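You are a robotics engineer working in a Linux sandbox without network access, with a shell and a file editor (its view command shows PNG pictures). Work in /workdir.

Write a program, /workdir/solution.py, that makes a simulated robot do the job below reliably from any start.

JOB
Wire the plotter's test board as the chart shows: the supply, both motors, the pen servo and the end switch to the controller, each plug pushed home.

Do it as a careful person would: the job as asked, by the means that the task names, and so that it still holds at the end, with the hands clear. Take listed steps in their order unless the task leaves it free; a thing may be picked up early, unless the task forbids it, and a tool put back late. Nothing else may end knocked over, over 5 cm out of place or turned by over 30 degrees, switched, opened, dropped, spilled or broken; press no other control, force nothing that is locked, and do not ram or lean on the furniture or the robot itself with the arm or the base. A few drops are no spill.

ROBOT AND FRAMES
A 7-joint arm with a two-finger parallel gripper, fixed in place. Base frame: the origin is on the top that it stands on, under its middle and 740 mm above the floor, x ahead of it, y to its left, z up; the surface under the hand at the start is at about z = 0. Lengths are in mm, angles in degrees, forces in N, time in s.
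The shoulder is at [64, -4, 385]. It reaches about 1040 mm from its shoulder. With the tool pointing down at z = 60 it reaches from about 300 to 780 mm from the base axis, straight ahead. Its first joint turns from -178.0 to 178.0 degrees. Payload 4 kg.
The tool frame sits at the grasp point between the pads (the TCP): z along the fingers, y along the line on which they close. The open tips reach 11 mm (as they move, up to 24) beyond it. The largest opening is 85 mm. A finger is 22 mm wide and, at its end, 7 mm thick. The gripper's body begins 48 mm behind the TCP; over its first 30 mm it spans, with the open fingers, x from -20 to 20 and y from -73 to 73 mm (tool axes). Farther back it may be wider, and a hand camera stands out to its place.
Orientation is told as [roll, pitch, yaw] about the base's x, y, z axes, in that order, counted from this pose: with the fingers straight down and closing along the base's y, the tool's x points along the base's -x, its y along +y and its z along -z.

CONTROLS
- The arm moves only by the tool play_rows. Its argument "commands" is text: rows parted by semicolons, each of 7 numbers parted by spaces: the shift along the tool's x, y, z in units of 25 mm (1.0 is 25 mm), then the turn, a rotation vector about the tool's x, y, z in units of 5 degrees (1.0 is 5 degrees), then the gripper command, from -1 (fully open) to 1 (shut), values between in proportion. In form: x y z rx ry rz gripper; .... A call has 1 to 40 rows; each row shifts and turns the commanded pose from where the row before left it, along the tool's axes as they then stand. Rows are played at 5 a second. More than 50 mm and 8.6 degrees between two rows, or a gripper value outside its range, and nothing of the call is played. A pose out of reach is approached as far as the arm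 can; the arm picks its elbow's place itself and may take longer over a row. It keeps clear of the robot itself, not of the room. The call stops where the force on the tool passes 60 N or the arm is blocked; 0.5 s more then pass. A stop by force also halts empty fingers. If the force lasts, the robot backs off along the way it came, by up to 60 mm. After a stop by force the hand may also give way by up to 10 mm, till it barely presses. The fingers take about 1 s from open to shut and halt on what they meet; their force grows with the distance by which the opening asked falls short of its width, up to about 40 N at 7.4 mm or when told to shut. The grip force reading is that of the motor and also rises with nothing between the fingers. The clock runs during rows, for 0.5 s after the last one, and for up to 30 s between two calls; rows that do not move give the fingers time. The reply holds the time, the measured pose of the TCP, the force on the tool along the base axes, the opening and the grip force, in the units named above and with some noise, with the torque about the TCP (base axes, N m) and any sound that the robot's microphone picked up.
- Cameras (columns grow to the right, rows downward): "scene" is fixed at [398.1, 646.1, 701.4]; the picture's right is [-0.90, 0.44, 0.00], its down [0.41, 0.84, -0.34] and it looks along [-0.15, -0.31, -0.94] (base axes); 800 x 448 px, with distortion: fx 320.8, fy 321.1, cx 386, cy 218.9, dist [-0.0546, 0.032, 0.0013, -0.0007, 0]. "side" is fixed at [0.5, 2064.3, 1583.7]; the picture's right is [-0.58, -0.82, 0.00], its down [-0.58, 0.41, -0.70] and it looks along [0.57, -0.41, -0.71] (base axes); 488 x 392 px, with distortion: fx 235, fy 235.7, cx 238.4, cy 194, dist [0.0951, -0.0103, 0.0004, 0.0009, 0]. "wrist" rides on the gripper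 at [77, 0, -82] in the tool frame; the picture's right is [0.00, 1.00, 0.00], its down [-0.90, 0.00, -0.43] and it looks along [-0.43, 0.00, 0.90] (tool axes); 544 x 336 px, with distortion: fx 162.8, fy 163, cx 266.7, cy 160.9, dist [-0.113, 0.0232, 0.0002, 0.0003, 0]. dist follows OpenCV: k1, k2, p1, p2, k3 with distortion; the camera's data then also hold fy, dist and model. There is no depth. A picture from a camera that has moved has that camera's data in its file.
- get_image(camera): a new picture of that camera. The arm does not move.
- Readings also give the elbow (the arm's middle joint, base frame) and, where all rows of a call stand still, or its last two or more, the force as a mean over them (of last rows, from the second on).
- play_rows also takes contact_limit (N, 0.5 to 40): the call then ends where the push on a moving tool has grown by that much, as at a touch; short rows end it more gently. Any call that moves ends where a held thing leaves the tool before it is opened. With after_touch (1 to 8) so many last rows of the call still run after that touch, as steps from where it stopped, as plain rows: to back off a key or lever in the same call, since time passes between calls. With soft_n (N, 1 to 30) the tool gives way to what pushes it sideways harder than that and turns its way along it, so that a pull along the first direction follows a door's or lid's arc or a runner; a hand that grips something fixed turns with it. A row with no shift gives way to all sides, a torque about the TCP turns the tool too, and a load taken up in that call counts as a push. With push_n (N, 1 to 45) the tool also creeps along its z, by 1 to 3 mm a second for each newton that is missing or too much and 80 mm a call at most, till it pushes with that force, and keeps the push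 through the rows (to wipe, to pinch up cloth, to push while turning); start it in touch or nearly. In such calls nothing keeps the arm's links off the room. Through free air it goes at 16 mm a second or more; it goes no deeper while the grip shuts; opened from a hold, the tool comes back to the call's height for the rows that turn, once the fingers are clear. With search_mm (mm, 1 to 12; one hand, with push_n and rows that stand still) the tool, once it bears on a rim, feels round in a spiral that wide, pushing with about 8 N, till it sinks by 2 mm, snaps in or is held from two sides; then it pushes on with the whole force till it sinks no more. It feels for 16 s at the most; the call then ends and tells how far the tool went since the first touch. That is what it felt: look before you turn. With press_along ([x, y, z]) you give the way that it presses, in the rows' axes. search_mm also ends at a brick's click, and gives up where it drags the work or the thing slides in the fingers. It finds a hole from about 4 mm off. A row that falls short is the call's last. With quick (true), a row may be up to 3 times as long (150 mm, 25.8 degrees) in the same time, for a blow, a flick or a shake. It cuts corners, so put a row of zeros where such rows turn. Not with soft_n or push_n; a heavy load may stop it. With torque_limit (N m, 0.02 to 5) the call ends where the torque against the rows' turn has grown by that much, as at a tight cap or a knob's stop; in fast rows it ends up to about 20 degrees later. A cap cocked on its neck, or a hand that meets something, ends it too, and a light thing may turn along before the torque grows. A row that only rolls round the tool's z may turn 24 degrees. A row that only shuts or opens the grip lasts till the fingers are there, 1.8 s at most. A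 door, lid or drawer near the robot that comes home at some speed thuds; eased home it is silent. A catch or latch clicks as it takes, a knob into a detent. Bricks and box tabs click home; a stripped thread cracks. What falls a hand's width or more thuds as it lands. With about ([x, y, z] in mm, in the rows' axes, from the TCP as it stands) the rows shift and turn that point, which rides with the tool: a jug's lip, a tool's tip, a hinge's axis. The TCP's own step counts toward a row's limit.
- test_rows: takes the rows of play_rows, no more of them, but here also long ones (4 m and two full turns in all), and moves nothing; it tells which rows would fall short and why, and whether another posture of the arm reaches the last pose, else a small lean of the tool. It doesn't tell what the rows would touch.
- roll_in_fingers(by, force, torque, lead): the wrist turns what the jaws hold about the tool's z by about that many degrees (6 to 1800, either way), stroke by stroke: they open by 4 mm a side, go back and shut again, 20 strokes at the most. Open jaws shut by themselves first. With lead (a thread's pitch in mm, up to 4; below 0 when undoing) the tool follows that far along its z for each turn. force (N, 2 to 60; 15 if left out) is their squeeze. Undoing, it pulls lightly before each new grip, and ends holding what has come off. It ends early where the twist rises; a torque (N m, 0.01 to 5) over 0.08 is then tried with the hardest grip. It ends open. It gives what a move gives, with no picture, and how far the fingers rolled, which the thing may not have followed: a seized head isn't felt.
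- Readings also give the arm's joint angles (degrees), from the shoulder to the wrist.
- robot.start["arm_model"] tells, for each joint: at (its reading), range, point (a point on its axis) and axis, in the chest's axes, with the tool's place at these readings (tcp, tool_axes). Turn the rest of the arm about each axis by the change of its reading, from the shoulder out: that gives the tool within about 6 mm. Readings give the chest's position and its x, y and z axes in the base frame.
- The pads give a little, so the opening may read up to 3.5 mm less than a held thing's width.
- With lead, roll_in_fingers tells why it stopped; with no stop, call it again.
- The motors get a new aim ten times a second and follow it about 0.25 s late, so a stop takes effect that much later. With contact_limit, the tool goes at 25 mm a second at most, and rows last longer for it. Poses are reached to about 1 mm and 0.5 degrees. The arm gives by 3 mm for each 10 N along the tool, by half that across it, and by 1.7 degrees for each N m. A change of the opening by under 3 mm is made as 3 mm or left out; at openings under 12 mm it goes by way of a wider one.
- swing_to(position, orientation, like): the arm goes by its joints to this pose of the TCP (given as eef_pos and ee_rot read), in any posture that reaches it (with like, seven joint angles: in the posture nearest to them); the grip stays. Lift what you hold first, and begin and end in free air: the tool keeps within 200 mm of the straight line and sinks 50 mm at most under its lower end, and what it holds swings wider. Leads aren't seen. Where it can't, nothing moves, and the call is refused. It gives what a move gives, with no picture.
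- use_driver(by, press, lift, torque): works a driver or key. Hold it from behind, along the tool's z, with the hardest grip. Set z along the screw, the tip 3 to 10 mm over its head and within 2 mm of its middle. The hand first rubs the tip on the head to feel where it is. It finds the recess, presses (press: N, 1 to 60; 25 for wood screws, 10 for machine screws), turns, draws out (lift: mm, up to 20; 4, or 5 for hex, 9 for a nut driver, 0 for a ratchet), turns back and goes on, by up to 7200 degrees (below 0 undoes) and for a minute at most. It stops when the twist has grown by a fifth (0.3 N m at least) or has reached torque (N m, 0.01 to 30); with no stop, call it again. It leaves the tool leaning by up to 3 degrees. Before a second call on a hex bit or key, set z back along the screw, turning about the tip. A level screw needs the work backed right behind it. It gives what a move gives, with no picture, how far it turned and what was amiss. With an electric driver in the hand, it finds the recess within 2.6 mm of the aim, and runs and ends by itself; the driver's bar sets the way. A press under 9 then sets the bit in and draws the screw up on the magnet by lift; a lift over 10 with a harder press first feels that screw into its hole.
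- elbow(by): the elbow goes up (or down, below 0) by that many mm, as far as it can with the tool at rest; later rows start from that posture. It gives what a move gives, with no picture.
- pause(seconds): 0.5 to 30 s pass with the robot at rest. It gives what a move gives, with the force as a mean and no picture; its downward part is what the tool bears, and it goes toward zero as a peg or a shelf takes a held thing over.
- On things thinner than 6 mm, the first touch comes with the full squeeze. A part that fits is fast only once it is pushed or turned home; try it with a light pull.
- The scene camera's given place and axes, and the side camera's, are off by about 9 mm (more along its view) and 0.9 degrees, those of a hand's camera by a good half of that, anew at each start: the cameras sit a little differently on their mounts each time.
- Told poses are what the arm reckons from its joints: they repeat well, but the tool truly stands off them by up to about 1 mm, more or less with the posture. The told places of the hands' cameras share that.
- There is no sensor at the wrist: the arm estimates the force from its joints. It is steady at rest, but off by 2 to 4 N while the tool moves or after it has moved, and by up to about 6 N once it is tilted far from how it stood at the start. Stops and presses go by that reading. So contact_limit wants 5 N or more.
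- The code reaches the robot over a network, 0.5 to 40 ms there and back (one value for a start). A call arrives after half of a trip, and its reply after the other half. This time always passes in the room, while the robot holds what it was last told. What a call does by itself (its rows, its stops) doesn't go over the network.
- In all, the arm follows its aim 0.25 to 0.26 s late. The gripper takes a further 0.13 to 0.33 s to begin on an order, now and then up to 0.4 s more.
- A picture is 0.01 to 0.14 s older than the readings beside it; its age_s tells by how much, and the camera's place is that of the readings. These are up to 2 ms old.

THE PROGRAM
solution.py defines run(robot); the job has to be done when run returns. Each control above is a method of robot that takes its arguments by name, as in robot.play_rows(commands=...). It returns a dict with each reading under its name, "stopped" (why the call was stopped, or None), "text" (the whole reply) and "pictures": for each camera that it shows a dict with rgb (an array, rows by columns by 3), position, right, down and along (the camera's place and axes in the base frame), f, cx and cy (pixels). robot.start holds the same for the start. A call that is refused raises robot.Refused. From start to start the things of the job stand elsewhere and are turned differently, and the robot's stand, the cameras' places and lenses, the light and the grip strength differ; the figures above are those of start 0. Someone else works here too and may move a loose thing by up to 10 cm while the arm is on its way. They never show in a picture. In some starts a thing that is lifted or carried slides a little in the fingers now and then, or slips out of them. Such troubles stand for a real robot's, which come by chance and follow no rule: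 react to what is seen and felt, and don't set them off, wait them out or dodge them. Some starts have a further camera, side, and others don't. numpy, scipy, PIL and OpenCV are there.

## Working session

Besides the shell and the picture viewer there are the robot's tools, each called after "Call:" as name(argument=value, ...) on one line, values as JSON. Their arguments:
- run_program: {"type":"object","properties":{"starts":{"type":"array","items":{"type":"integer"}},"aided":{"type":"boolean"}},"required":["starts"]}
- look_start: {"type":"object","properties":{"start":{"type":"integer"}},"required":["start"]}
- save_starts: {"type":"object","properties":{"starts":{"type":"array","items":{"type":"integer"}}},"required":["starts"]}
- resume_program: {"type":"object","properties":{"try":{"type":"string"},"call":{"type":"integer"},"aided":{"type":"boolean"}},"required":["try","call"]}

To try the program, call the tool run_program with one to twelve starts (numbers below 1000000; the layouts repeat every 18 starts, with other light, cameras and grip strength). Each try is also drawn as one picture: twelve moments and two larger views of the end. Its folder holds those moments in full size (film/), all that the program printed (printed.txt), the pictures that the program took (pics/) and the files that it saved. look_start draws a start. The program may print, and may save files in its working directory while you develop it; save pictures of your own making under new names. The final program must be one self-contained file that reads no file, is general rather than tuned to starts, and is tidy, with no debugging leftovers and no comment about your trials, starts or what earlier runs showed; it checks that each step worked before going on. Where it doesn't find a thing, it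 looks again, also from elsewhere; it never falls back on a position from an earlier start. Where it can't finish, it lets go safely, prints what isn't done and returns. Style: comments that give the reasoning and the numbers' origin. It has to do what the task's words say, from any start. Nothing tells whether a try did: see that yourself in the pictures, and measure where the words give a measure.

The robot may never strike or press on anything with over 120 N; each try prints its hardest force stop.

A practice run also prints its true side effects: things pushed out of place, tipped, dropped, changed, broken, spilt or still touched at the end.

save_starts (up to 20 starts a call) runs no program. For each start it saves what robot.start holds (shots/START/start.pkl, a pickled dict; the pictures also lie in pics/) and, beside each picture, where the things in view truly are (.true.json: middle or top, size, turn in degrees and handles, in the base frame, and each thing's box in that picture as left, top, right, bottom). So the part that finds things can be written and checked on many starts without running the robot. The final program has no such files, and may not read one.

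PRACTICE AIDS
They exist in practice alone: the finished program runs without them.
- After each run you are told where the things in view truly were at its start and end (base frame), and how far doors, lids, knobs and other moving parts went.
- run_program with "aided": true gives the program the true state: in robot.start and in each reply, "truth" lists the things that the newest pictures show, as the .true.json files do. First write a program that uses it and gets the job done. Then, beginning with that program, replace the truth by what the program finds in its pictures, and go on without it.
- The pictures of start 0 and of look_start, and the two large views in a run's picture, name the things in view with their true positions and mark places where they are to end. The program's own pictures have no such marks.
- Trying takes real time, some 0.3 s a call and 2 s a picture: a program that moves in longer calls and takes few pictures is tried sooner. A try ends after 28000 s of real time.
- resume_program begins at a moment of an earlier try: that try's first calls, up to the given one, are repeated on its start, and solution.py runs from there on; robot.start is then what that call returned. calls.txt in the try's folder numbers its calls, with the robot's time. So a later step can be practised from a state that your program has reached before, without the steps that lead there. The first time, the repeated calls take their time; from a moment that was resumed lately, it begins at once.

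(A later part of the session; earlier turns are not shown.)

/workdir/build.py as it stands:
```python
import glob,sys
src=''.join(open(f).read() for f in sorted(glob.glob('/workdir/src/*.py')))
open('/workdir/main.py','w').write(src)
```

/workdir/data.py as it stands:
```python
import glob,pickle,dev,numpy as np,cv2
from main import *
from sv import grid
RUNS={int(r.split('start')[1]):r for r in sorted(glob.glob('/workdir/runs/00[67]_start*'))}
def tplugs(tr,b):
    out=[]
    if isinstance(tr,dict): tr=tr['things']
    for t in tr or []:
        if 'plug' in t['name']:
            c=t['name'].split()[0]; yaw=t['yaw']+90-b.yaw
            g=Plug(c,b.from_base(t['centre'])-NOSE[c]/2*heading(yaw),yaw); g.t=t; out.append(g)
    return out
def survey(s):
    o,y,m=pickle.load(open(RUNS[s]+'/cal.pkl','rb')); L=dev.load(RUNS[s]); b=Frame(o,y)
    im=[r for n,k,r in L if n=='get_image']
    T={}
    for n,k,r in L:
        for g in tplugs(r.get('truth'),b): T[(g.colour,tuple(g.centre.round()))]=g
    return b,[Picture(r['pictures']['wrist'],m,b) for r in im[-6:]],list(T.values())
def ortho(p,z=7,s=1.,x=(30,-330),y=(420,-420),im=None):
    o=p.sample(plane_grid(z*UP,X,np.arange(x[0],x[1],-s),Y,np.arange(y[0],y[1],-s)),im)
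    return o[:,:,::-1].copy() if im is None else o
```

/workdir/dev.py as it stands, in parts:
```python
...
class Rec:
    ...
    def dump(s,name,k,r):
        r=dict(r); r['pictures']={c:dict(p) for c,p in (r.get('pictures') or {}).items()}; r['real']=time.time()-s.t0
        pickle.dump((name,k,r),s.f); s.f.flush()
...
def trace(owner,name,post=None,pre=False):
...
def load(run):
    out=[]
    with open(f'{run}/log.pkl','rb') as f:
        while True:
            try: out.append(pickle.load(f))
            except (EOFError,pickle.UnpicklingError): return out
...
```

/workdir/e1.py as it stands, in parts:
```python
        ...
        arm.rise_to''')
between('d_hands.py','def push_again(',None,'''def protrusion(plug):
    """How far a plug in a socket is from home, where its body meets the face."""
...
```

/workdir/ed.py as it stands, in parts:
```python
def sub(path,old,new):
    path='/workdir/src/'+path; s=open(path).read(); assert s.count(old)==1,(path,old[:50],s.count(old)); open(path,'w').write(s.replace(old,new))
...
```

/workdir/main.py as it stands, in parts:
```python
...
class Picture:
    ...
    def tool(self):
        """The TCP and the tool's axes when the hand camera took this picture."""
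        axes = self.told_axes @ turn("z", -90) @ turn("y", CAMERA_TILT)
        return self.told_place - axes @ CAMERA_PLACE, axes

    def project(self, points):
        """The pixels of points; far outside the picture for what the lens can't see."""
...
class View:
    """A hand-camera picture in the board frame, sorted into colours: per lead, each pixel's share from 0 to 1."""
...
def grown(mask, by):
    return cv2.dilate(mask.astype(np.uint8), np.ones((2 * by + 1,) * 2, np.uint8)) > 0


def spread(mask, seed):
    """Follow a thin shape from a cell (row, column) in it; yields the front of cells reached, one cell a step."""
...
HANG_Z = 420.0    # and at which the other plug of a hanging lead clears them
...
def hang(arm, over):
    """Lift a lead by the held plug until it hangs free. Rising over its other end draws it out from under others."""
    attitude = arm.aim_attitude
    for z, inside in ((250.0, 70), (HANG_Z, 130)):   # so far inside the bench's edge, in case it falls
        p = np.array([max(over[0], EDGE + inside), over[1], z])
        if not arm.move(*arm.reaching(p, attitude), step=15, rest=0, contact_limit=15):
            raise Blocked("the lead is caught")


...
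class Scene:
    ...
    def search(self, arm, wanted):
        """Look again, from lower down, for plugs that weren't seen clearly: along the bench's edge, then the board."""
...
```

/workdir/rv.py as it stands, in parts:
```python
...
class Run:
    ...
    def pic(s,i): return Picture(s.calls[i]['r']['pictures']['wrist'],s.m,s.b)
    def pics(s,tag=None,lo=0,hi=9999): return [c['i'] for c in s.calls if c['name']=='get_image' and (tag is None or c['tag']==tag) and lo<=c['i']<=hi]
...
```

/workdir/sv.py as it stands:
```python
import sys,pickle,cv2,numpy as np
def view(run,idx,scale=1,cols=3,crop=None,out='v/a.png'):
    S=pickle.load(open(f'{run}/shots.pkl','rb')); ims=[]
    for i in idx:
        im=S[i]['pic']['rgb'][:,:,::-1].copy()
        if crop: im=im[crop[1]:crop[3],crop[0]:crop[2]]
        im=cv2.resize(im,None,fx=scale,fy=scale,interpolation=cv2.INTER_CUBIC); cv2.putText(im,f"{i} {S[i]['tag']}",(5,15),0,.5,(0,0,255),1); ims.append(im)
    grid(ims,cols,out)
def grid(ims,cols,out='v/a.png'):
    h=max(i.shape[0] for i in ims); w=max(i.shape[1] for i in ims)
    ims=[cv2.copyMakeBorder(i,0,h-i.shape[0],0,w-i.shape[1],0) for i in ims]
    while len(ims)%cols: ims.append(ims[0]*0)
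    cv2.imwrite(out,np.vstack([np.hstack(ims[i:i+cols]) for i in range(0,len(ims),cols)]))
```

```bash
cd /workdir && cat src/e_plan.py
```

```text
# ---------------------------------------------------------------- choosing what to do

CABLE = 340.0     # a lead's length between its strain reliefs
U_WIDTH = 62.0    # how far apart its plugs lie when left to themselves
CLEAR = 140.0     # a lead that is crossed only this far from a plug or farther comes out by it without upset


def arch_distance(colour, x, y):
    """How far places lie outside the arch that a lead makes once it is wired (below 0 inside)."""
    low, high = sorted(SOCKETS[name].y for name in WIRING[colour])
    radius = (high - low) / 2
    centre_x = -35.0 - (CABLE - np.pi * radius) / 2   # two straight legs from the plugs' tails, then a half circle
    return np.hypot(np.minimum(x - centre_x, 0), y - low - radius) - radius


def first_side(colour):
    """+1 if a lead's first socket takes the left plug of its U, -1 if the right one."""
    first, second = (SOCKETS[name].y for name in WIRING[colour])
    return 1 if first > second else -1


def seated_plug(name):
    colour = next(colour for colour in WIRING if name in WIRING[colour])
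    return Plug(colour, [-BODY[0] / 2, SOCKETS[name].y, SOCKET_Z], 0)


class Scene:
    """The loose plugs, and a map in 1 mm cells of where each lead covers the bench."""

    XS, YS = np.arange(EDGE + 10, -18), np.arange(END, 480)
    GRID = plane_grid(3 * UP, X, XS, Y, YS)

    def __init__(self, arm, wanted):
        """`wanted` tells how many loose plugs there are of each colour."""
        arm.rise_to(CARRY_Z)
        self.plugs = {colour: [] for colour in WIRING}
        self.shares = {colour: np.zeros(self.GRID.shape[:2], np.float32) for colour in WIRING}
        views = [View(arm.look_from([-110, y, 200], [0, 0, 0], 85.0), 85.0)
                 for y in sorted((-440, -150, 170), reverse=bool(arm.aim[1] > -135))]
        views.sort(key=lambda view: view.picture.place[1])
        ys = np.array([view.picture.place[1] for view in views])
        borders = [END, *(ys[1:] + ys[:-1]) / 2, self.YS[-1]]
        for view, low, high in zip(views, borders, borders[1:]):
            self.take_in(view, wanted, low, high)
        self.search(arm, wanted)

        # The shaded edges of coloured leads pass for black; specks are no lead at all.
        self.cover = {colour: self.shares[colour] > 0.3 for colour in HUES}
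        self.cover["black"] = (self.shares["black"] > 0.55) & ~grown(sum(self.cover.values()), 2)
        for cover in self.cover.values():
            patches = label(grown(cover, 1))[0]
            cover &= np.bincount(patches.ravel(), cover.ravel())[patches] > 80

    def take_in(self, view, wanted, low, high):
        """Add what a view shows between two values of y."""
        shown = view.shows(self.GRID) & (self.YS >= low) & (self.YS < high)
        for colour in WIRING:
            self.shares[colour][shown] = view.picture.sample(self.GRID, view.share[colour].astype(np.float32))[shown]
            if wanted[colour]:
                found = self.plugs[colour] + find_plugs(view, colour, (EDGE, max(low - 40, END)), (-5, high + 40))
                best = []
                for plug in sorted(found, key=lambda plug: -plug.merit):
                    if len(best) < wanted[colour] and all(norm(plug.centre - other.centre) > 12 for other in best):
                        best.append(plug)
                self.plugs[colour] = best

    def search(self, arm, wanted):
        """Look again, from lower down, for plugs that weren't seen clearly: along the bench's edge, then the board."""
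        ys = np.linspace(-480, 300, 5)[::1 if arm.aim[1] < 0 else -1]
        for x, y in [(-150, y) for y in ys] + [(-50, y) for y in ys[::-1] if y > -400]:
            lacking = {colour: wanted[colour] * (sum(plug.merit > 0.7 for plug in plugs) < wanted[colour])
                       for colour, plugs in self.plugs.items()}
            if any(lacking.values()):
                view = View(arm.look_from([x, y, 150], [0, 0, 0], 85.0), 85.0)
                y = view.picture.place[1]
                self.take_in(view, lacking, y - 130, y + 130)

    def cell(self, x, y):
        return tuple(np.clip(np.searchsorted(values, v), 0, len(values) - 1) for values, v in ((self.XS, x), (self.YS, y)))

    def others(self, colour):
        return np.any([cover for other, cover in self.cover.items() if other != colour], axis=0)

    def clutter(self, colour, x, y, length, width):
        """How many mm2 other leads cover in a rectangle of that size round each place."""
        return cv2.boxFilter(self.others(colour).astype(np.float32), -1, (width, length), normalize=False,
                             borderType=cv2.BORDER_CONSTANT)[self.cell(x, y)]

    def touch(self, colour, other):
        return bool((grown(self.cover[colour], 4) & self.cover[other]).any())

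    def mate(self, plug):
        return next((other for other in self.plugs[plug.colour] if other is not plug), None)

    def side(self, plug):
        return side_of(plug, self.mate(plug)) if self.mate(plug) else 0

    def freedom(self, plug):
        """How far a plug's cable runs before it meets another lead; its whole length if none lies on the lead."""
        colour, own = plug.colour, self.shares[plug.colour]
        pieces = label((own > 0.3) & (own >= np.max(list(self.shares.values()), axis=0)), np.ones((3, 3)))[0]
        ends = [pieces[self.cell(*end.centre[:2])] for end in self.plugs[colour]]
        # It shows in one piece, or in two that both run over the bench's edge.
        whole = len(ends) == 2 and all(ends) and (ends[0] == ends[1] or np.isin(ends, pieces[0]).all())
        near = grown(self.others(colour), 4)
        if whole or not (near & self.cover[colour]).any():
            return CABLE
        fronts = spread(grown(self.cover[colour], 1), self.cell(*plug.centre[:2]))
        return sum(1 for _ in itertools.takewhile(lambda front: not (front & near).any(), fronts))


class Job:
    """Looks, chooses one move of one lead, makes it, and looks again."""

    def __init__(self, arm):
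        self.arm = arm
        self.wired = set()
        self.misses = dict.fromkeys(WIRING, 0)     # failed moves since the last good one
        self.failures = dict.fromkeys(WIRING, 0)   # failed moves in all
        self.layings = dict.fromkeys(WIRING, 0)    # how often a lead was laid out anew

    def open_sockets(self, colour):
        return [name for name in WIRING[colour] if name not in self.wired]

    def queue(self):
        """The leads still to do: a half-wired one first, and those that keep failing last or not at all."""
        return sorted((colour for colour in WIRING if self.open_sockets(colour) and self.failures[colour] < 12),
                      key=lambda colour: (self.failures[colour] // 6, len(self.open_sockets(colour))))

    def freest(self, scene, colours):
        """The plug of these leads that is best to lift one by; after a miss or a laying in vain, its mate gets a turn."""
        # Hanging leaves a slight bend behind the held plug, so the one that is wired first is spared.
        plug = max((plug for colour in colours for plug in scene.plugs[colour]),
                   key=lambda plug: scene.freedom(plug) - 10 * (scene.side(plug) == first_side(plug.colour)))
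        tries = self.misses[plug.colour] + max(self.layings[plug.colour] - 1, 0)
        return tries % 2 and scene.mate(plug) or plug

    def choose(self, scene):
        """The next move as (lead, method, arguments), or None."""
        leads = [colour for colour in self.queue() if scene.plugs[colour] or len(self.open_sockets(colour)) == 1]
        if not leads:
            return None
        colour, loose = leads[0], [colour for colour in leads if len(self.open_sockets(colour)) == 2]
        if colour not in loose:
            if scene.plugs[colour] and self.misses[colour] < 3:
                return colour, self.wire, (scene.plugs[colour][0], self.open_sockets(colour)[0])
            return colour, self.start_over, (colour,)

        # A plug that is left inside a wired arch gets its lead linked with that one.
        movable = [other for other in loose[1:] if self.layings[other] < 4]
        in_the_way = [other for other in movable
                      if any(arch_distance(colour, *plug.centre[:2]) < 26 for plug in scene.plugs[other])]
        plug = self.freest(scene, in_the_way or [colour])
        if scene.freedom(plug) < CLEAR:
            plug = self.freest(scene, [other for other in [colour] + movable
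                                       if other == plug.colour or scene.touch(plug.colour, other)])
        if plug.colour == colour and not in_the_way and self.misses[colour] < 2:
            for first in scene.plugs[colour]:
                # A lead that won't lie in a U in the end is wired as it lies.
                ready = scene.side(first) == first_side(colour) or (self.layings[colour] > 4 and first is plug)
                if ready and scene.freedom(first) >= min(CLEAR, scene.freedom(plug)):
                    method = self.wire if self.can_drag(scene, first) else self.wire_hanging
                    return colour, method, (first, WIRING[colour][0])
        return plug.colour, self.move_aside, (plug,)

    def can_drag(self, scene, plug):
        """Whether a lead's first plug can be carried low, drawing the other after it over free bench."""
        colour, side, mate = plug.colour, first_side(plug.colour), scene.mate(plug)
        y = SOCKETS[WIRING[colour][0]].y
        # From nearer than 110 mm the stiff cable would push the other plug up to the board.
        if not 110 < side * (y - mate.centre[1]) < 430 or max(abs(plug.yaw), abs(mate.yaw)) > 100:
            return False
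        way = (scene.YS > min(y, plug.centre[1]) - 20) & (scene.YS < max(y, plug.centre[1]) + 20)
        return not any(scene.touch(colour, other) or (self.open_sockets(other) and scene.cover[other][:, way].any())
                       for other in WIRING if other != colour)

    def spot_for(self, scene, hold, x, y, cost):
        """Of some places, the cheapest where the hand can put the held plug down; as a plug, or None."""
        for i in np.argsort(cost, axis=None)[:600]:
            for yaw in (0, 30, -30, 60, -60):
                spot = Plug(hold.colour, [x.flat[i], y.flat[i], BODY[2] / 2], yaw)
                if is_free(self.arm, *grip_pose(spot, hold.grip), 30.0, self.wired):
                    return spot
        return None

    def shortfall(self, x, y):
        """By how many mm places lack the reach for an upright grip, with 20 to spare."""
        return np.maximum(20 - self.arm.margin(np.stack([x, y, np.full_like(x, 25)], -1), [0, 0, 0]), 0)

    def take(self, plug, name):
        """Pick a plug up, with a grip for the socket `name` if there is one. Returns (hold, fit to wire)."""
        arm = self.arm
        for _ in range(3):
            grip, _ = choose_grip(arm, plug, name, self.wired)
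            view, seen = hover_over(arm, plug, grip) if grip else (None, None)
            if seen is None:
                return None, False
            plug, before = seen, plug
            if norm(plug.centre - before.centre) < 8 and abs(wrap(plug.yaw - before.yaw)) < 15:
                break
        ways = ways_in(view, plug)
        first = self.misses[plug.colour] % 3   # after a miss, another way gets its turn
        for way in ways[first:] + ways[:first]:
            grip, direct = choose_grip(arm, plug, name, self.wired, way[1])
            if grip:
                return pick(arm, plug, grip, way), direct
        return None, False

    def set_down(self, scene, hold, wish, mate, doubtful=False):
        """Put the held plug on free bench near `wish`, clear of the other plug of its lead at `mate`."""
        x, y = np.meshgrid(np.arange(-210.0, -83, 7), np.arange(END + 50, 351, 7))
        apart = np.hypot(x - mate[0], y - mate[1])
        cost = (np.hypot(x - wish[0], y - wish[1]) + 2 * scene.clutter(hold.colour, x - 4, y, 56, 56)
                + 10 * self.shortfall(x, y) + 10 * np.maximum(55 - apart, 0) + 10 * np.maximum(apart - 260, 0))
        spot = self.spot_for(scene, hold, x, y, cost) or Plug(hold.colour, [*wish[:2], BODY[2] / 2], 0)
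        return put_down(self.arm, hold, spot, doubtful)

    def lay_aside(self, scene, hold, side):
        """Lay a hanging lead out on free bench near its sockets, outside the arches of the leads that come before it."""
        arm, colour = self.arm, hold.colour
        self.layings[colour] += 1
        self.failures[colour] += self.layings[colour] > 4
        side = side if side and lies_flat(arm) else hanging_side(arm, hold)
        x, y = np.meshgrid(np.arange(-190.0, -89, 5), np.arange(END + 70, 250, 5))   # of the middle between the plugs
        wish = SOCKETS[WIRING[colour][0]].y - 160 * first_side(colour)
        cost = (0.3 * abs(y - wish) + 0.3 * abs(x + 100)
                + scene.clutter(colour, x - 80, y, 230, 130) + 2 * scene.clutter(colour, x, y, 80, 140)
                + 10 * np.maximum(self.shortfall(x, y - U_WIDTH / 2), self.shortfall(x, y + U_WIDTH / 2)))
        for earlier in itertools.takewhile(lambda other: other != colour, self.queue()):
            cost += 40 * np.maximum(75 - arch_distance(earlier, x, y), 0)   # the landing is good to 20 mm
        spot = self.spot_for(scene, hold, x, y + side * U_WIDTH / 2, cost) or Plug(colour, [-150, wish, BODY[2] / 2], 0)
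        lay_out(arm, hold.grip, side, spot.centre - side * U_WIDTH * Y, spot.centre, 180)
        return put_down(arm, hold, spot)

    def plug_in(self, scene, hold, name, mate, direct=True):
        """Wire the held plug or, failing that, put it down before its socket."""
        arm = self.arm
        if direct and (lies_flat(arm) or SOCKETS[name].is_round) and insert(arm, hold, name):
            self.wired.add(name)
            let_go(arm)
            return True
        if not arm.holding:
            return False
        arm.rise_to(CARRY_Z)
        return self.set_down(scene, hold, (-110.0, SOCKETS[name].y), mate, direct) and not direct

    # The moves; each returns True if it went as meant.

    def wire(self, scene, plug, name):
        """Carry a plug low to its socket."""
        mate = scene.mate(plug) or seated_plug(next(other for other in WIRING[plug.colour] if other != name))
        hold, direct = self.take(plug, name)
        return bool(hold) and self.plug_in(scene, hold, name, mate.centre, direct)

    def wire_hanging(self, scene, plug, name):
        """Lift a lead over the others, land its second plug on free bench and wire the first."""
        arm, side, at = self.arm, first_side(plug.colour), SOCKETS[name].y
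        hold, direct = self.take(plug, name)
        if hold is None or hold.grip.twist:
            return bool(hold) and self.set_down(scene, hold, plug.centre, scene.mate(plug).centre)
        hang(arm, scene.mate(plug).point(-45 * X))
        if not (direct and lies_flat(arm)):
            return self.lay_aside(scene, hold, side)
        x, y = np.meshgrid(np.arange(-170.0, -89, 5), at - side * np.arange(130.0, 221, 5))
        cost = abs(abs(y - at) - 190) + abs(x + 115) + scene.clutter(plug.colour, x, y, 80, 80) + 5 * self.shortfall(x, y)
        landing = np.array([x.flat[cost.argmin()], y.flat[cost.argmin()], 0])
        lay_out(arm, hold.grip, side, landing, np.array([-50, at, 0]), 125)
        return self.plug_in(scene, hold, name, landing)

    def move_aside(self, scene, plug):
        """Lift a lead out from among the others and lay it out anew."""
        mate = scene.mate(plug)
        hold, _ = self.take(plug, None)
        if hold is None or hold.grip.twist:   # gripped back to front, it is only turned for a better grip
            return bool(hold) and self.set_down(scene, hold, plug.centre, (mate or plug).centre)
        hang(self.arm, (mate or plug).point(-45 * X))
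        return self.lay_aside(scene, hold, scene.side(plug))

    def start_over(self, scene, colour):
        """Draw a lead's first plug out again, when the second can't be wired, and lay the lead out anew."""
        self.audit(WIRING[colour])
        if len(self.open_sockets(colour)) != 1:
            return True
        arm, name = self.arm, next(name for name in WIRING[colour] if name in self.wired)
        hold = grip_at_socket(arm, seated_plug(name), name)
        if hold is None:
            return False
        arm.move(arm.aim - 30 * X, step=3)   # it comes out at 6 to 9 N
        if not arm.holding:
            let_go(arm)
            return False
        self.wired.remove(name)
        arm.heard.discard("pop")
        arm.rise_to(CARRY_Z)
        hang(arm, scene.plugs[colour][0].point(-45 * X) if scene.plugs[colour] else arm.aim - 70 * X)
        return self.lay_aside(scene, hold, 0)

    def audit(self, names):
        """Check by eye which of these sockets hold their plugs, and push home any that sticks out."""
        arm, view = self.arm, None
        arm.heard.discard("pop")
        arm.rise_to(CARRY_Z)
        for name in sorted(names, key=lambda name: SOCKETS[name].y, reverse=bool(arm.aim[1] > 0)):
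            plug = view and fit_raised(view, seated_plug(name))
            # A view from aside may have a finger in it, so only one from over the socket can tell against a plug.
            if not plug or abs(SOCKETS[name].y - arm.p[1]) > 100 or plug.score < 0.7 or abs(protrusion(plug)) > 2:
                view = View(arm.look_from(*arm.reaching(np.array([-20, SOCKETS[name].y, 140.0]), [0, 0, 0]), 85.0), 85.0)
                plug = fit_raised(view, seated_plug(name))
            if plug.score < 0.35:   # seated plugs score over 0.7, empty sockets under 0.1
                self.wired.discard(name)
            elif protrusion(plug) < 3 or push_again(arm, plug, name):
                self.wired.add(name)

    def free_hand(self):
        """After a blocked move: lower a plug that is still held to the bench, and let go."""
        arm = self.arm
        arm.rise_to(CARRY_Z + 30)
        if arm.holding:
            attitude = [arm.aim_attitude[0], 0, 0]
            arm.move(arm.into_reach(np.array([-150, arm.aim[1], 70]), attitude), attitude, step=20)
            arm.move(at_height(arm.aim, 24), step=4, contact_limit=6)
        let_go(arm)

    def work(self):
        for _ in range(60):   # an undisturbed job takes 12 to 16 moves
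            if "pop" in self.arm.heard or len(self.wired) == len(SOCKETS):
                self.audit(self.wired)
            if len(self.wired) == len(SOCKETS):
                return
            scene = Scene(self.arm, {colour: len(self.open_sockets(colour)) for colour in WIRING})
            move = self.choose(scene)
            if move is None:
                return
            colour, method, arguments = move
            try:
                went_well = method(scene, *arguments)
            except Blocked:
                went_well = False
                self.free_hand()
            self.misses[colour] = 0 if went_well else self.misses[colour] + 1
            self.failures[colour] += not went_well


def run(robot):
    arm, job = Arm(robot), None
    try:
        board = locate_board(arm)
        if board is None:
            print("Not done: the test board wasn't found, so nothing is wired.")
            return
        arm.enter(board)
        job = Job(arm)
        job.work()
        arm.rise_to(CARRY_Z)
        arm.look_from([-150, 0, 220], [0, 0, 0], 85.0)
    except (Blocked, robot.Refused) as trouble:
        print(f"The arm couldn't go on: {trouble}")
        arm.resync()
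        arm.move(opening=27.0 if arm.holding else arm.width, rest=4)
    left = [name for name in SOCKETS if job is None or name not in job.wired]
    print("Not done: no plug is home in " + ", ".join(left) + "." if left else "All ten plugs are home.")
```

```bash
cd /workdir && cat dev.py rv.py summ.py solution_dev.py ed.py; ls runs | tail -30
```

```text
"development wrapper: records every call and reply, and traces the program's functions"
import pickle,numpy as np,time,functools
R=None
class Rec:
    def __init__(s,robot):
        global R; R=s
        s._r=robot; s.Refused=robot.Refused; s.start=robot.start; s.f=open('log.pkl','wb'); s.n=0; s.t=0; s.t0=time.time(); s.dump('start',{},robot.start); s.tr=open('trace.txt','w')
    def dump(s,name,k,r):
        r=dict(r); r['pictures']={c:dict(p) for c,p in (r.get('pictures') or {}).items()}; r['real']=time.time()-s.t0
        pickle.dump((name,k,r),s.f); s.f.flush()
    def __getattr__(s,name):
        f=getattr(s._r,name)
        def g(**k):
            r=f(**k); s.n+=1; s.t=r.get('time',s.t); s.dump(name,k,r)
            if r.get('heard') or (r.get('stopped') and 'contact_limit' not in k): say('   !',name,r.get('heard'),r.get('stopped'))
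            if 'out of reach' in r['text']: say('   ! reach',r['text'][-200:].replace('\n',' '))
            return r
        return g
def say(*a):
    R.tr.write(f'[{R.n} {R.t:.0f}s] '+' '.join(fmt(x) for x in a)+'\n'); R.tr.flush()
def fmt(x):
    n=type(x).__name__
    if n=='Plug': return f'<{x.colour} {x.centre[0]:.1f},{x.centre[1]:.1f} yaw{x.yaw:.0f}'+(f' z{x.centre[2]:.1f} p{x.pitch:.1f}' if x.centre[2]>15 else '')+f' s{x.score:.2f} m{x.merit:.2f}>'
    if n in('View','Arm','Scene','Job','Picture','Frame'): return ''
    if isinstance(x,(float,np.floating)): return f'{x:.1f}'
    if isinstance(x,(list,tuple,np.ndarray)): return '('+','.join(fmt(v) for v in x)+')'
    if isinstance(x,set): return ''
    return str(x)
def tag(name,**k):
    pickle.dump(('tag',dict(name=name,**k),{}),R.f); R.f.flush()
def trace(owner,name,post=None,pre=False):
    f=getattr(owner,name)
    @functools.wraps(f)
    def g(*a,**k):
        tag(name)
        if pre: say(name+'...',*a)
        r=f(*a,**k)
        if post: say(name,*post(a,r))
        else: say(name,*([] if pre else a),'->',r)
        return r
    setattr(owner,name,g)
def load(run):
    out=[]
    with open(f'{run}/log.pkl','rb') as f:
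        while True:
            try: out.append(pickle.load(f))
            except (EOFError,pickle.UnpicklingError): return out
def hook(M):
    def cal(a,r):
        if r is not None: tag('cal',o=r.origin,y=r.yaw,m=a[0].mount)
        return (r and r.origin,r and r.yaw,a[0].mount)
    trace(M,'locate_board',cal)
    trace(M.Scene,'__init__',lambda a,r:[p for v in a[0].plugs.values() for p in v])
    trace(M.Job,'choose',lambda a,r:[r[1].__name__,r[0],r[2],{c[:3]:[int(a[1].freedom(p)) for p in v] for c,v in a[1].plugs.items() if v}] if r else [None]); trace(M.Job,'spot_for',lambda a,r:[r])
    for n in ('wire','wire_hanging','move_aside','start_over'): trace(M.Job,n,lambda a,r:['done',r])
    trace(M,'hover_over',lambda a,r:[a[2],r[1]]); trace(M,'touch_down',lambda a,r:[r])
    trace(M,'hang',lambda a,r:[a[0].p,a[0].attitude]); trace(M,'hanging_side',lambda a,r:[r]); trace(M,'lay_out',lambda a,r:a[2:])
    trace(M,'pick',lambda a,r:[a[3],r,'w',a[0].width]); trace(M,'put_down',lambda a,r:[r]); trace(M,'see_held',lambda a,r:[r[2],r[1].score])
    trace(M.Job,'audit',lambda a,r:[len(a[0].wired)],pre=True); trace(M,'push_again',lambda a,r:[a[2]]); trace(M.Job,'free_hand',lambda a,r:[]); trace(M.Scene,'search',lambda a,r:[[c for c,v in a[0].plugs.items() if sum(p.merit>.7 for p in v)<a[2][c]]]); trace(M,'fit_raised',lambda a,r:[r,'shift',r.centre-a[1].centre]); trace(M,'push',lambda a,r:[r,'x',(a[0].p-a[1]),'F',a[0].force]); trace(M,'rock',lambda a,r:[a[0].attitude[1]-a[2][1]]); trace(M,'insert',lambda a,r:[a[2],r])
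class Dropper(Rec):
    "opens the fingers in mid-carry at a few random picks, to practise the recovery"
    def __init__(s,robot,count=2):
        super().__init__(robot); rng=np.random.default_rng(int(abs(sum(robot.start['eef_pos']))*10))
        s.plan={int(k):int(rng.integers(2,30)) for k in rng.choice(12,count,replace=False)}; s.picks=-1; s.rows=None; s.last=robot.start
    def play_rows(s,commands,**k):
        play=Rec.__getattr__(s,'play_rows'); rows=commands.split(';'); L=s.last
        held=float(rows[0].split()[-1])==1 and 9<L['gripper_width']<20
        if not held: s.rows=None
        elif s.rows is None and L['eef_pos'][2]<40: s.rows=0; s.picks+=1
        left=s.plan.get(s.picks)
        if held and left is not None and s.rows is not None and L['eef_pos'][2]>95:
            if s.rows+len(rows)>=left or len(rows)>2 and L['eef_pos'][2]<110 and 'contact_limit' not in k and s.rows+len(rows)*3>=left:
                del s.plan[s.picks]; play(commands=';'.join(rows[:max(1,min(left-s.rows,len(rows)))]),**k)
                r=play(commands='0 0 0 0 0 0 0.3;'*3+'0 0 0 0 0 0 0.3'); say('DROP z',r['eef_pos'][2])
                r=dict(play(commands='0 0 0 0 0 0 1;'*3+'0 0 0 0 0 0 1')); r['stopped']='dropped'; s.last=r; return r
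            s.rows+=len(rows)
        s.last=play(commands=commands,**k); return s.last
import dev,numpy as np,cv2,sys
from main import *
from sv import grid
from data import tplugs,ortho
class Run:
    def __init__(s,run):
        run=run if '/' in run else 'runs/'+run
        L=dev.load(run); s.calls=[]; tag=None; st=None
        cal=next(k for n,k,r in L if n=='tag' and k['name']=='cal'); s.b=Frame(cal['o'],cal['y']); s.m=cal['m']
        for n,k,r in L:
            if n=='tag': tag=k['name']; continue
            if 'eef_pos' in r: st=r
            s.calls.append(dict(i=len(s.calls),name=n,k=k,r=r,st=st,tag=tag))
    def pic(s,i): return Picture(s.calls[i]['r']['pictures']['wrist'],s.m,s.b)
    def pics(s,tag=None,lo=0,hi=9999): return [c['i'] for c in s.calls if c['name']=='get_image' and (tag is None or c['tag']==tag) and lo<=c['i']<=hi]
    def p(s,i): return s.b.from_base(s.calls[i]['st']['eef_pos'])
    def truth(s,i): return tplugs(s.calls[i]['r'].get('truth'),s.b)
    def near(s,i):
        T=s.truth(i); return min(T,key=lambda g:norm(g.centre-s.p(i)+19*UP)) if T else None
    def log(s,lo,hi):
        for c in s.calls[lo:hi+1]:
            if c['name']=='get_image': continue
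            r=c['r']; g=s.near(c['i'])
            print(c['i'],c['tag'],dev.fmt(s.p(c['i'])),dev.fmt([r['ee_rot'][0],r['ee_rot'][1],wrap(r['ee_rot'][2]-s.b.yaw)]),'F',dev.fmt(np.array(r.get('mean force',r['force']))@s.b.axes),r['gripper_width'],g and (dev.fmt(g.centre),g.t['tilt'],g.t['foot_top_z'],round(g.yaw)),r.get('heard') or '',(r['stopped'] or '')[:30])
def show(items,cols=4,scale=1,crop=None,out='v/a.png'):
    ims=[]
    for R,i in items:
        im=R.calls[i]['r']['pictures']['wrist']['rgb'][:,:,::-1].copy()
        if crop: im=im[crop[1]:crop[3],crop[0]:crop[2]]
        im=cv2.resize(im,None,fx=scale,fy=scale,interpolation=cv2.INTER_CUBIC)
        cv2.putText(im,f"{i} {R.calls[i]['tag']}",(5,15),0,.5,(255,0,255),1); ims.append(im)
    grid(ims,cols,out)
def mosaic(R,I,s=1.7,x=(50,-330),y=(400,-630)):
    P=sorted([R.pic(i) for i in I],key=lambda p:-p.place[1]); ys=np.arange(y[0],y[1],-s); im=ortho(P[0],s=s,x=x,y=y)
    for a,b in zip(P,P[1:]):
        m=ys<(a.place[1]+b.place[1])/2; im[:,m]=ortho(b,s=s,x=x,y=y)[:,m]
    return im
def scenes(R,lo=0,hi=9999,cols=3,s=1.9,out='v/a.png',every=1):
    I=R.pics('__init__',lo,hi); ims=[]
    for k in list(range(0,len(I)-2,3))[::every]:
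        im=mosaic(R,I[k:k+3],s); cv2.putText(im,str(I[k+2]),(5,im.shape[0]-30),0,.6,(255,0,255),2); ims.append(im)
    if out: grid(ims,cols,out)
    return ims
def overlay(p,w,colour,near,T=(),r=60,z=4):
    v=View(p,w); c=p.project(near).astype(int); F=find_plugs(v,colour,near[:2]-40,near[:2]+40)
    x0,y0=np.clip(c-r,0,[544-2*r,336-2*r]); cut=np.s_[y0:y0+2*r,x0:x0+2*r]
    a=cv2.resize(p.rgb[cut][:,:,::-1],None,fx=z,fy=z,interpolation=cv2.INTER_CUBIC); b=cv2.resize(np.dstack([(v.evidence(colour)[cut]+.5)*180]*3).clip(0,255).astype(np.uint8),None,fx=z,fy=z,interpolation=cv2.INTER_NEAREST)
    for G,col in((F,(255,0,255)),(T,(0,255,255))):
        for g in G:
            uv=((p.project(g.point([[-13,-8,6.5],[13,-8,6.5],[20,0,6.5],[13,8,6.5],[-13,8,6.5]]))-[x0,y0]+.5)*z).astype(np.int32); cv2.polylines(b,[uv],True,col,1)
    return [a,b],F
"one line of events per run"
import sys,re,glob
for run in sorted(sum((glob.glob(f'runs/{a}*') for a in sys.argv[1:]),[]),key=lambda r:(r[:8],int(r.split('start')[1]))):
    out=[]; cur=''; v=None
    for l in open(run+'/trace.txt'):
        m=re.match(r'\[(\d+) (\d+)s\]\s+(\S+) ?(.*)',l); n,t,f,rest=m.groups()
        if f=='choose':
            if cur: out.append(cur+f'[BLOCKED]@{n0}'); cur=''
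            if rest.startswith('None'): out.append(f'NONE@{n}'); continue
            how,c=rest.split()[:2]; cur={'black':'K','blue':'B','green':'G','red':'R','orange':'O'}[c]+{'wire':'','wire_hanging':'H','move_aside':'P','start_over':'[UNPLUG]'}[how]; k=0; n0=n
        elif f=='hover_over':
            if rest.endswith('None'): cur+='[unseen]'
            elif k: cur+='h'
            k+=1; g=rest.split(')')[0][1:]
        elif f=='pick':
            if g!='0,0,0': cur+=f'({g})'
            w=rest.split(')')[0][1:].split(',')
            if float(w[1]): cur+='~'
            if ' None' in rest: cur+='[empty]'
            elif abs(float(rest.split()[-1])-16)>1.2: cur+='[side]'
        elif f=='DROP': cur+='<DROP'+rest+'>'
        elif f=='push': cur+='.'
        elif f=='rock': cur+='r'
        elif f=='hanging_side': cur+='?'+rest
        elif f=='insert': cur+='+' if rest.endswith('True') else '[FAIL]'
        elif f=='put_down': cur+='v' if rest=='True' else '[lost]'
        elif f=='!' and 'snap' not in rest: cur+='{'+rest[10:40]+'}'
        elif rest.startswith('done'): out.append(cur+('' if rest=='done True' and not re.search(r'[{r?\[]',cur) else f'@{n0}')); cur=''
        elif f in('push_again','free_hand','tug') or f=='search' and rest!='()': out.append(f'<{f} {rest[:30]}>@{n}')
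        elif f=='audit...': v=[]
        elif f=='fit_raised' and v is not None: v.append((float(rest.split('shift (')[1].split(',')[0]),float(re.search(r' s([-\d.]+)',rest).group(1))))
        elif f=='audit': out.append(f'seat{rest} x{min(a for a,b in v)}..{max(a for a,b in v)} s{min(b for a,b in v)}'); v=None
    print(run[5:],f'L{int(run.split("start")[1])%18}',t+'s',' '.join(out),cur)
import sys,time; sys.path.insert(0,'/workdir')
import main,dev
def run(robot):
    robot=dev.Rec(robot); dev.hook(main)
    main.run(robot)
    print('real',round(time.time()-robot.t0))
def sub(path,old,new):
    path='/workdir/src/'+path; s=open(path).read(); assert s.count(old)==1,(path,old[:50],s.count(old)); open(path,'w').write(s.replace(old,new))
def between(path,a,b,new):
    path='/workdir/src/'+path; s=open(path).read(); assert s.count(a)==1,(a,s.count(a)); i=s.index(a); j=s.index(b,i) if b else len(s); open(path,'w').write(s[:i]+new+s[j:])
018_start35
018_start36
018_start43
018_start51
018_start77
018_start85
019_start24
019_start26
019_start27
019_start30
019_start32
019_start37
019_start38
019_start39
019_start40
019_start43
019_start46
019_start53
020_start26
020_start27
020_start40
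020_start42
020_start43
020_start45
020_start48
020_start50
020_start53
020_start54
020_start55
020_start71
```

```bash
cd /workdir && cat > thook.py <<'EOF'
import glob,re,sys
from rv import *
import main
items=[]
for run in sorted(glob.glob('runs/019_*')+glob.glob('runs/020_*')+glob.glob('runs/018_*')):
    tr=open(run+'/trace.txt').read().splitlines()
    hs=[(i,l) for i,l in enumerate(tr) if 'hanging_side' in l]
    if not hs: continue
    R=Run(run)
    for i,l in hs:
        n=int(l[1:].split()[0])
        col=next(re.search(r'choose (\S+) (\S+)',t).group(2) for t in tr[i::-1] if ' choose ' in t)
        pi=[k for k in R.pics(lo=n-3,hi=n+1)][-1]
        items.append((run,pi,col,l.split()[-1],R.pic(pi),R.calls[pi]['st']['gripper_width']))
import pickle; pickle.dump(items,open('hooks.pkl','wb'))
for it in items: print(it[:4])
EOF
python3 thook.py
```

```text
('runs/019_start26', 437, 'black', '1')
('runs/019_start26', 470, 'black', '1')
('runs/019_start26', 503, 'black', '1')
('runs/019_start26', 536, 'black', '1')
('runs/019_start26', 569, 'black', '1')
('runs/019_start26', 602, 'black', '1')
('runs/019_start26', 635, 'black', '1')
('runs/019_start26', 668, 'black', '1')
('runs/019_start26', 701, 'black', '1')
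('runs/019_start26', 734, 'black', '1')
('runs/019_start26', 767, 'black', '1')
('runs/019_start26', 800, 'black', '1')
('runs/019_start26', 833, 'black', '1')
('runs/019_start26', 866, 'black', '1')
('runs/019_start26', 899, 'black', '1')
('runs/019_start26', 932, 'black', '1')
('runs/019_start26', 965, 'black', '1')
('runs/019_start26', 998, 'black', '1')
('runs/019_start26', 1031, 'black', '1')
('runs/019_start26', 1064, 'black', '1')
('runs/019_start26', 1097, 'black', '1')
('runs/019_start26', 1130, 'black', '1')
('runs/019_start26', 1163, 'black', '1')
('runs/019_start26', 1196, 'black', '1')
('runs/019_start26', 1229, 'black', '1')
('runs/019_start26', 1262, 'black', '1')
('runs/019_start26', 1295, 'black', '1')
('runs/019_start26', 1328, 'black', '1')
('runs/019_start26', 1361, 'black', '1')
('runs/019_start26', 1394, 'black', '1')
('runs/019_start26', 1427, 'black', '1')
('runs/019_start26', 1460, 'black', '1')
('runs/019_start26', 1493, 'black', '1')
('runs/019_start26', 1526, 'black', '1')
('runs/019_start26', 1559, 'black', '1')
('runs/019_start26', 1592, 'black', '1')
('runs/019_start26', 1625, 'black', '1')
('runs/019_start26', 1658, 'black', '1')
('runs/019_start26', 1691, 'black', '1')
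('runs/019_start26', 1724, 'black', '1')
('runs/019_start26', 1757, 'black', '1')
('runs/019_start26', 1790, 'black', '1')
('runs/019_start26', 1823, 'black', '1')
('runs/019_start26', 1856, 'black', '1')
('runs/019_start26', 1889, 'black', '1')
('runs/019_start26', 1922, 'black', '1')
('runs/019_start39', 135, 'green', '1')
('runs/019_start39', 168, 'green', '-1')
('runs/019_start40', 168, 'green', '1')
('runs/019_start40', 232, 'green', '1')
('runs/019_start40', 265, 'green', '1')
('runs/019_start40', 320, 'green', '1')
('runs/019_start40', 353, 'green', '1')
('runs/019_start40', 386, 'green', '1')
('runs/019_start40', 419, 'green', '1')
('runs/019_start40', 452, 'green', '1')
('runs/019_start40', 485, 'green', '1')
('runs/019_start43', 272, 'orange', '1')
('runs/019_start43', 305, 'orange', '1')
('runs/019_start43', 338, 'orange', '1')
('runs/019_start43', 371, 'orange', '1')
('runs/019_start43', 404, 'orange', '1')
('runs/019_start43', 437, 'orange', '1')
('runs/019_start43', 470, 'orange', '1')
('runs/019_start43', 503, 'orange', '1')
('runs/019_start43', 536, 'orange', '1')
('runs/019_start43', 569, 'orange', '1')
('runs/019_start43', 602, 'orange', '1')
('runs/019_start43', 638, 'orange', '1')
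('runs/019_start43', 671, 'orange', '1')
('runs/019_start43', 704, 'orange', '1')
('runs/019_start43', 737, 'orange', '1')
('runs/019_start43', 770, 'orange', '1')
('runs/019_start43', 806, 'orange', '1')
('runs/019_start43', 839, 'orange', '1')
('runs/019_start43', 872, 'orange', '1')
('runs/019_start43', 907, 'orange', '1')
('runs/019_start43', 942, 'orange', '1')
('runs/019_start43', 975, 'orange', '1')
('runs/019_start43', 1008, 'orange', '1')
('runs/019_start43', 1041, 'orange', '1')
('runs/019_start43', 1074, 'orange', '1')
('runs/019_start43', 1109, 'orange', '1')
('runs/019_start43', 1142, 'orange', '1')
('runs/019_start43', 1175, 'orange', '1')
('runs/019_start43', 1211, 'orange', '1')
('runs/019_start43', 1246, 'orange', '1')
('runs/019_start43', 1279, 'orange', '1')
('runs/019_start43', 1314, 'orange', '1')
('runs/019_start43', 1347, 'orange', '1')
('runs/019_start43', 1382, 'orange', '1')
('runs/019_start43', 1415, 'orange', '1')
('runs/019_start43', 1448, 'orange', '1')
('runs/019_start43', 1481, 'orange', '1')
('runs/019_start43', 1514, 'orange', '1')
('runs/019_start43', 1550, 'orange', '1')
('runs/019_start43', 1583, 'orange', '1')
('runs/019_start43', 1616, 'orange', '1')
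('runs/019_start43', 1649, 'orange', '1')
('runs/019_start43', 1682, 'orange', '1')
('runs/019_start43', 1715, 'orange', '1')
('runs/019_start43', 1748, 'orange', '1')
('runs/019_start43', 1784, 'orange', '1')
('runs/019_start43', 1819, 'orange', '1')
('runs/019_start43', 1855, 'orange', '1')
('runs/019_start43', 1888, 'orange', '1')
('runs/019_start43', 1921, 'orange', '1')
('runs/019_start53', 355, 'blue', '1')
('runs/020_start26', 443, 'black', '-1')
('runs/020_start40', 255, 'orange', '-1')
('runs/020_start40', 410, 'blue', '-1')
('runs/020_start40', 445, 'blue', '-1')
('runs/020_start42', 249, 'orange', '-1')
('runs/020_start43', 270, 'blue', '1')
('runs/020_start50', 183, 'black', '1')
('runs/020_start53', 311, 'blue', '-1')
('runs/020_start55', 288, 'blue', '1')
('runs/020_start55', 322, 'blue', '-1')
('runs/020_start55', 556, 'blue', '1')
('runs/020_start55', 590, 'blue', '-1')
```

```bash
cd /workdir && python3 - <<'EOF'
from ed import *
sub('d_hands.py','((250.0, 70), (HANG_Z, 130))','((250.0, 120), (HANG_Z, 140))')
EOF
cat > thook2.py <<'EOF'
import pickle,numpy as np,cv2,importlib
import main
from main import *
from sv import grid
items=pickle.load(open('hooks.pkl','rb'))
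sel=[it for it in items if it[0].startswith('runs/020')]+[items[i] for i in (0,1,46,47,48,49,57,58,len(items)-13)]
def trace(view,colour,mode):
    tcp, axes = view.picture.tool()
    own=view.share[colour]>0.3
    if mode==1: own=own|((view.share[colour]+view.share['black']>0.3)&grown(own,12))
    if mode==2: own=(view.share[colour]+(view.share['black'] if colour!='black' else 0))>0.3
    cable = grown(own, 1) & (view.hand == 0)
    cells = np.argwhere(cable)
    root = view.picture.project(tcp + axes @ [26, 0, 19])[::-1]
    fr=list(spread(cable, cells[np.hypot(*(cells - root).T).argmin()]))
    columns=[np.nonzero(f)[1].mean() for f in fr]
    return (1 if np.mean(columns[-4:]) < np.mean(columns[-24:][:10]) else -1),np.any(fr,0),len(fr)
ims=[]
for run,pi,col,res,p,w in sel:
    v=View(p,w); r=[trace(v,col,m) for m in (0,1,2)]
    print(run,pi,col,res,[(a,c) for a,b,c in r])
    im=p.rgb[:,:,::-1].copy(); im2=im.copy(); im2[r[2][1]]=(255,0,255); im2[r[0][1]]=(0,255,255)
    im=np.hstack([im[20:300,200:340],im2[20:300,200:340]]); cv2.putText(im,f'{run[5:]} {pi} {r[0][0]} {r[2][0]}',(3,12),0,.4,(0,0,255),1); ims.append(im)
grid(ims,6,'v/a.png')
EOF
python3 build.py && python3 thook2.py
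```

```text
runs/020_start26 443 black -1 [(-1, 70), (1, 76), (-1, 70)]
runs/020_start40 255 orange -1 [(-1, 84), (-1, 84), (-1, 84)]
runs/020_start40 410 blue -1 [(-1, 46), (1, 74), (1, 74)]
runs/020_start40 445 blue -1 [(-1, 82), (-1, 82), (-1, 82)]
runs/020_start42 249 orange -1 [(-1, 79), (-1, 79), (-1, 79)]
runs/020_start43 270 blue 1 [(1, 74), (1, 74), (-1, 83)]
runs/020_start50 183 black 1 [(1, 71), (-1, 72), (1, 71)]
runs/020_start53 311 blue -1 [(-1, 157), (-1, 157), (-1, 157)]
runs/020_start55 288 blue 1 [(1, 66), (-1, 73), (-1, 73)]
runs/020_start55 322 blue -1 [(-1, 76), (-1, 76), (-1, 76)]
runs/020_start55 556 blue 1 [(1, 65), (-1, 74), (-1, 74)]
runs/020_start55 590 blue -1 [(-1, 76), (-1, 76), (-1, 76)]
runs/019_start26 437 black 1 [(-1, 88), (-1, 88), (-1, 88)]
runs/019_start26 470 black 1 [(-1, 87), (-1, 88), (-1, 87)]
runs/019_start39 135 green 1 [(-1, 96), (-1, 95), (-1, 95)]
runs/019_start39 168 green -1 [(-1, 72), (-1, 72), (-1, 72)]
runs/019_start40 168 green 1 [(-1, 82), (-1, 81), (-1, 81)]
runs/019_start40 232 green 1 [(1, 98), (1, 98), (1, 98)]
runs/019_start43 272 orange 1 [(-1, 78), (-1, 78), (-1, 78)]
runs/019_start43 305 orange 1 [(-1, 81), (-1, 80), (1, 118)]
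runs/019_start53 355 blue 1 [(-1, 42), (1, 63), (1, 63)]
```

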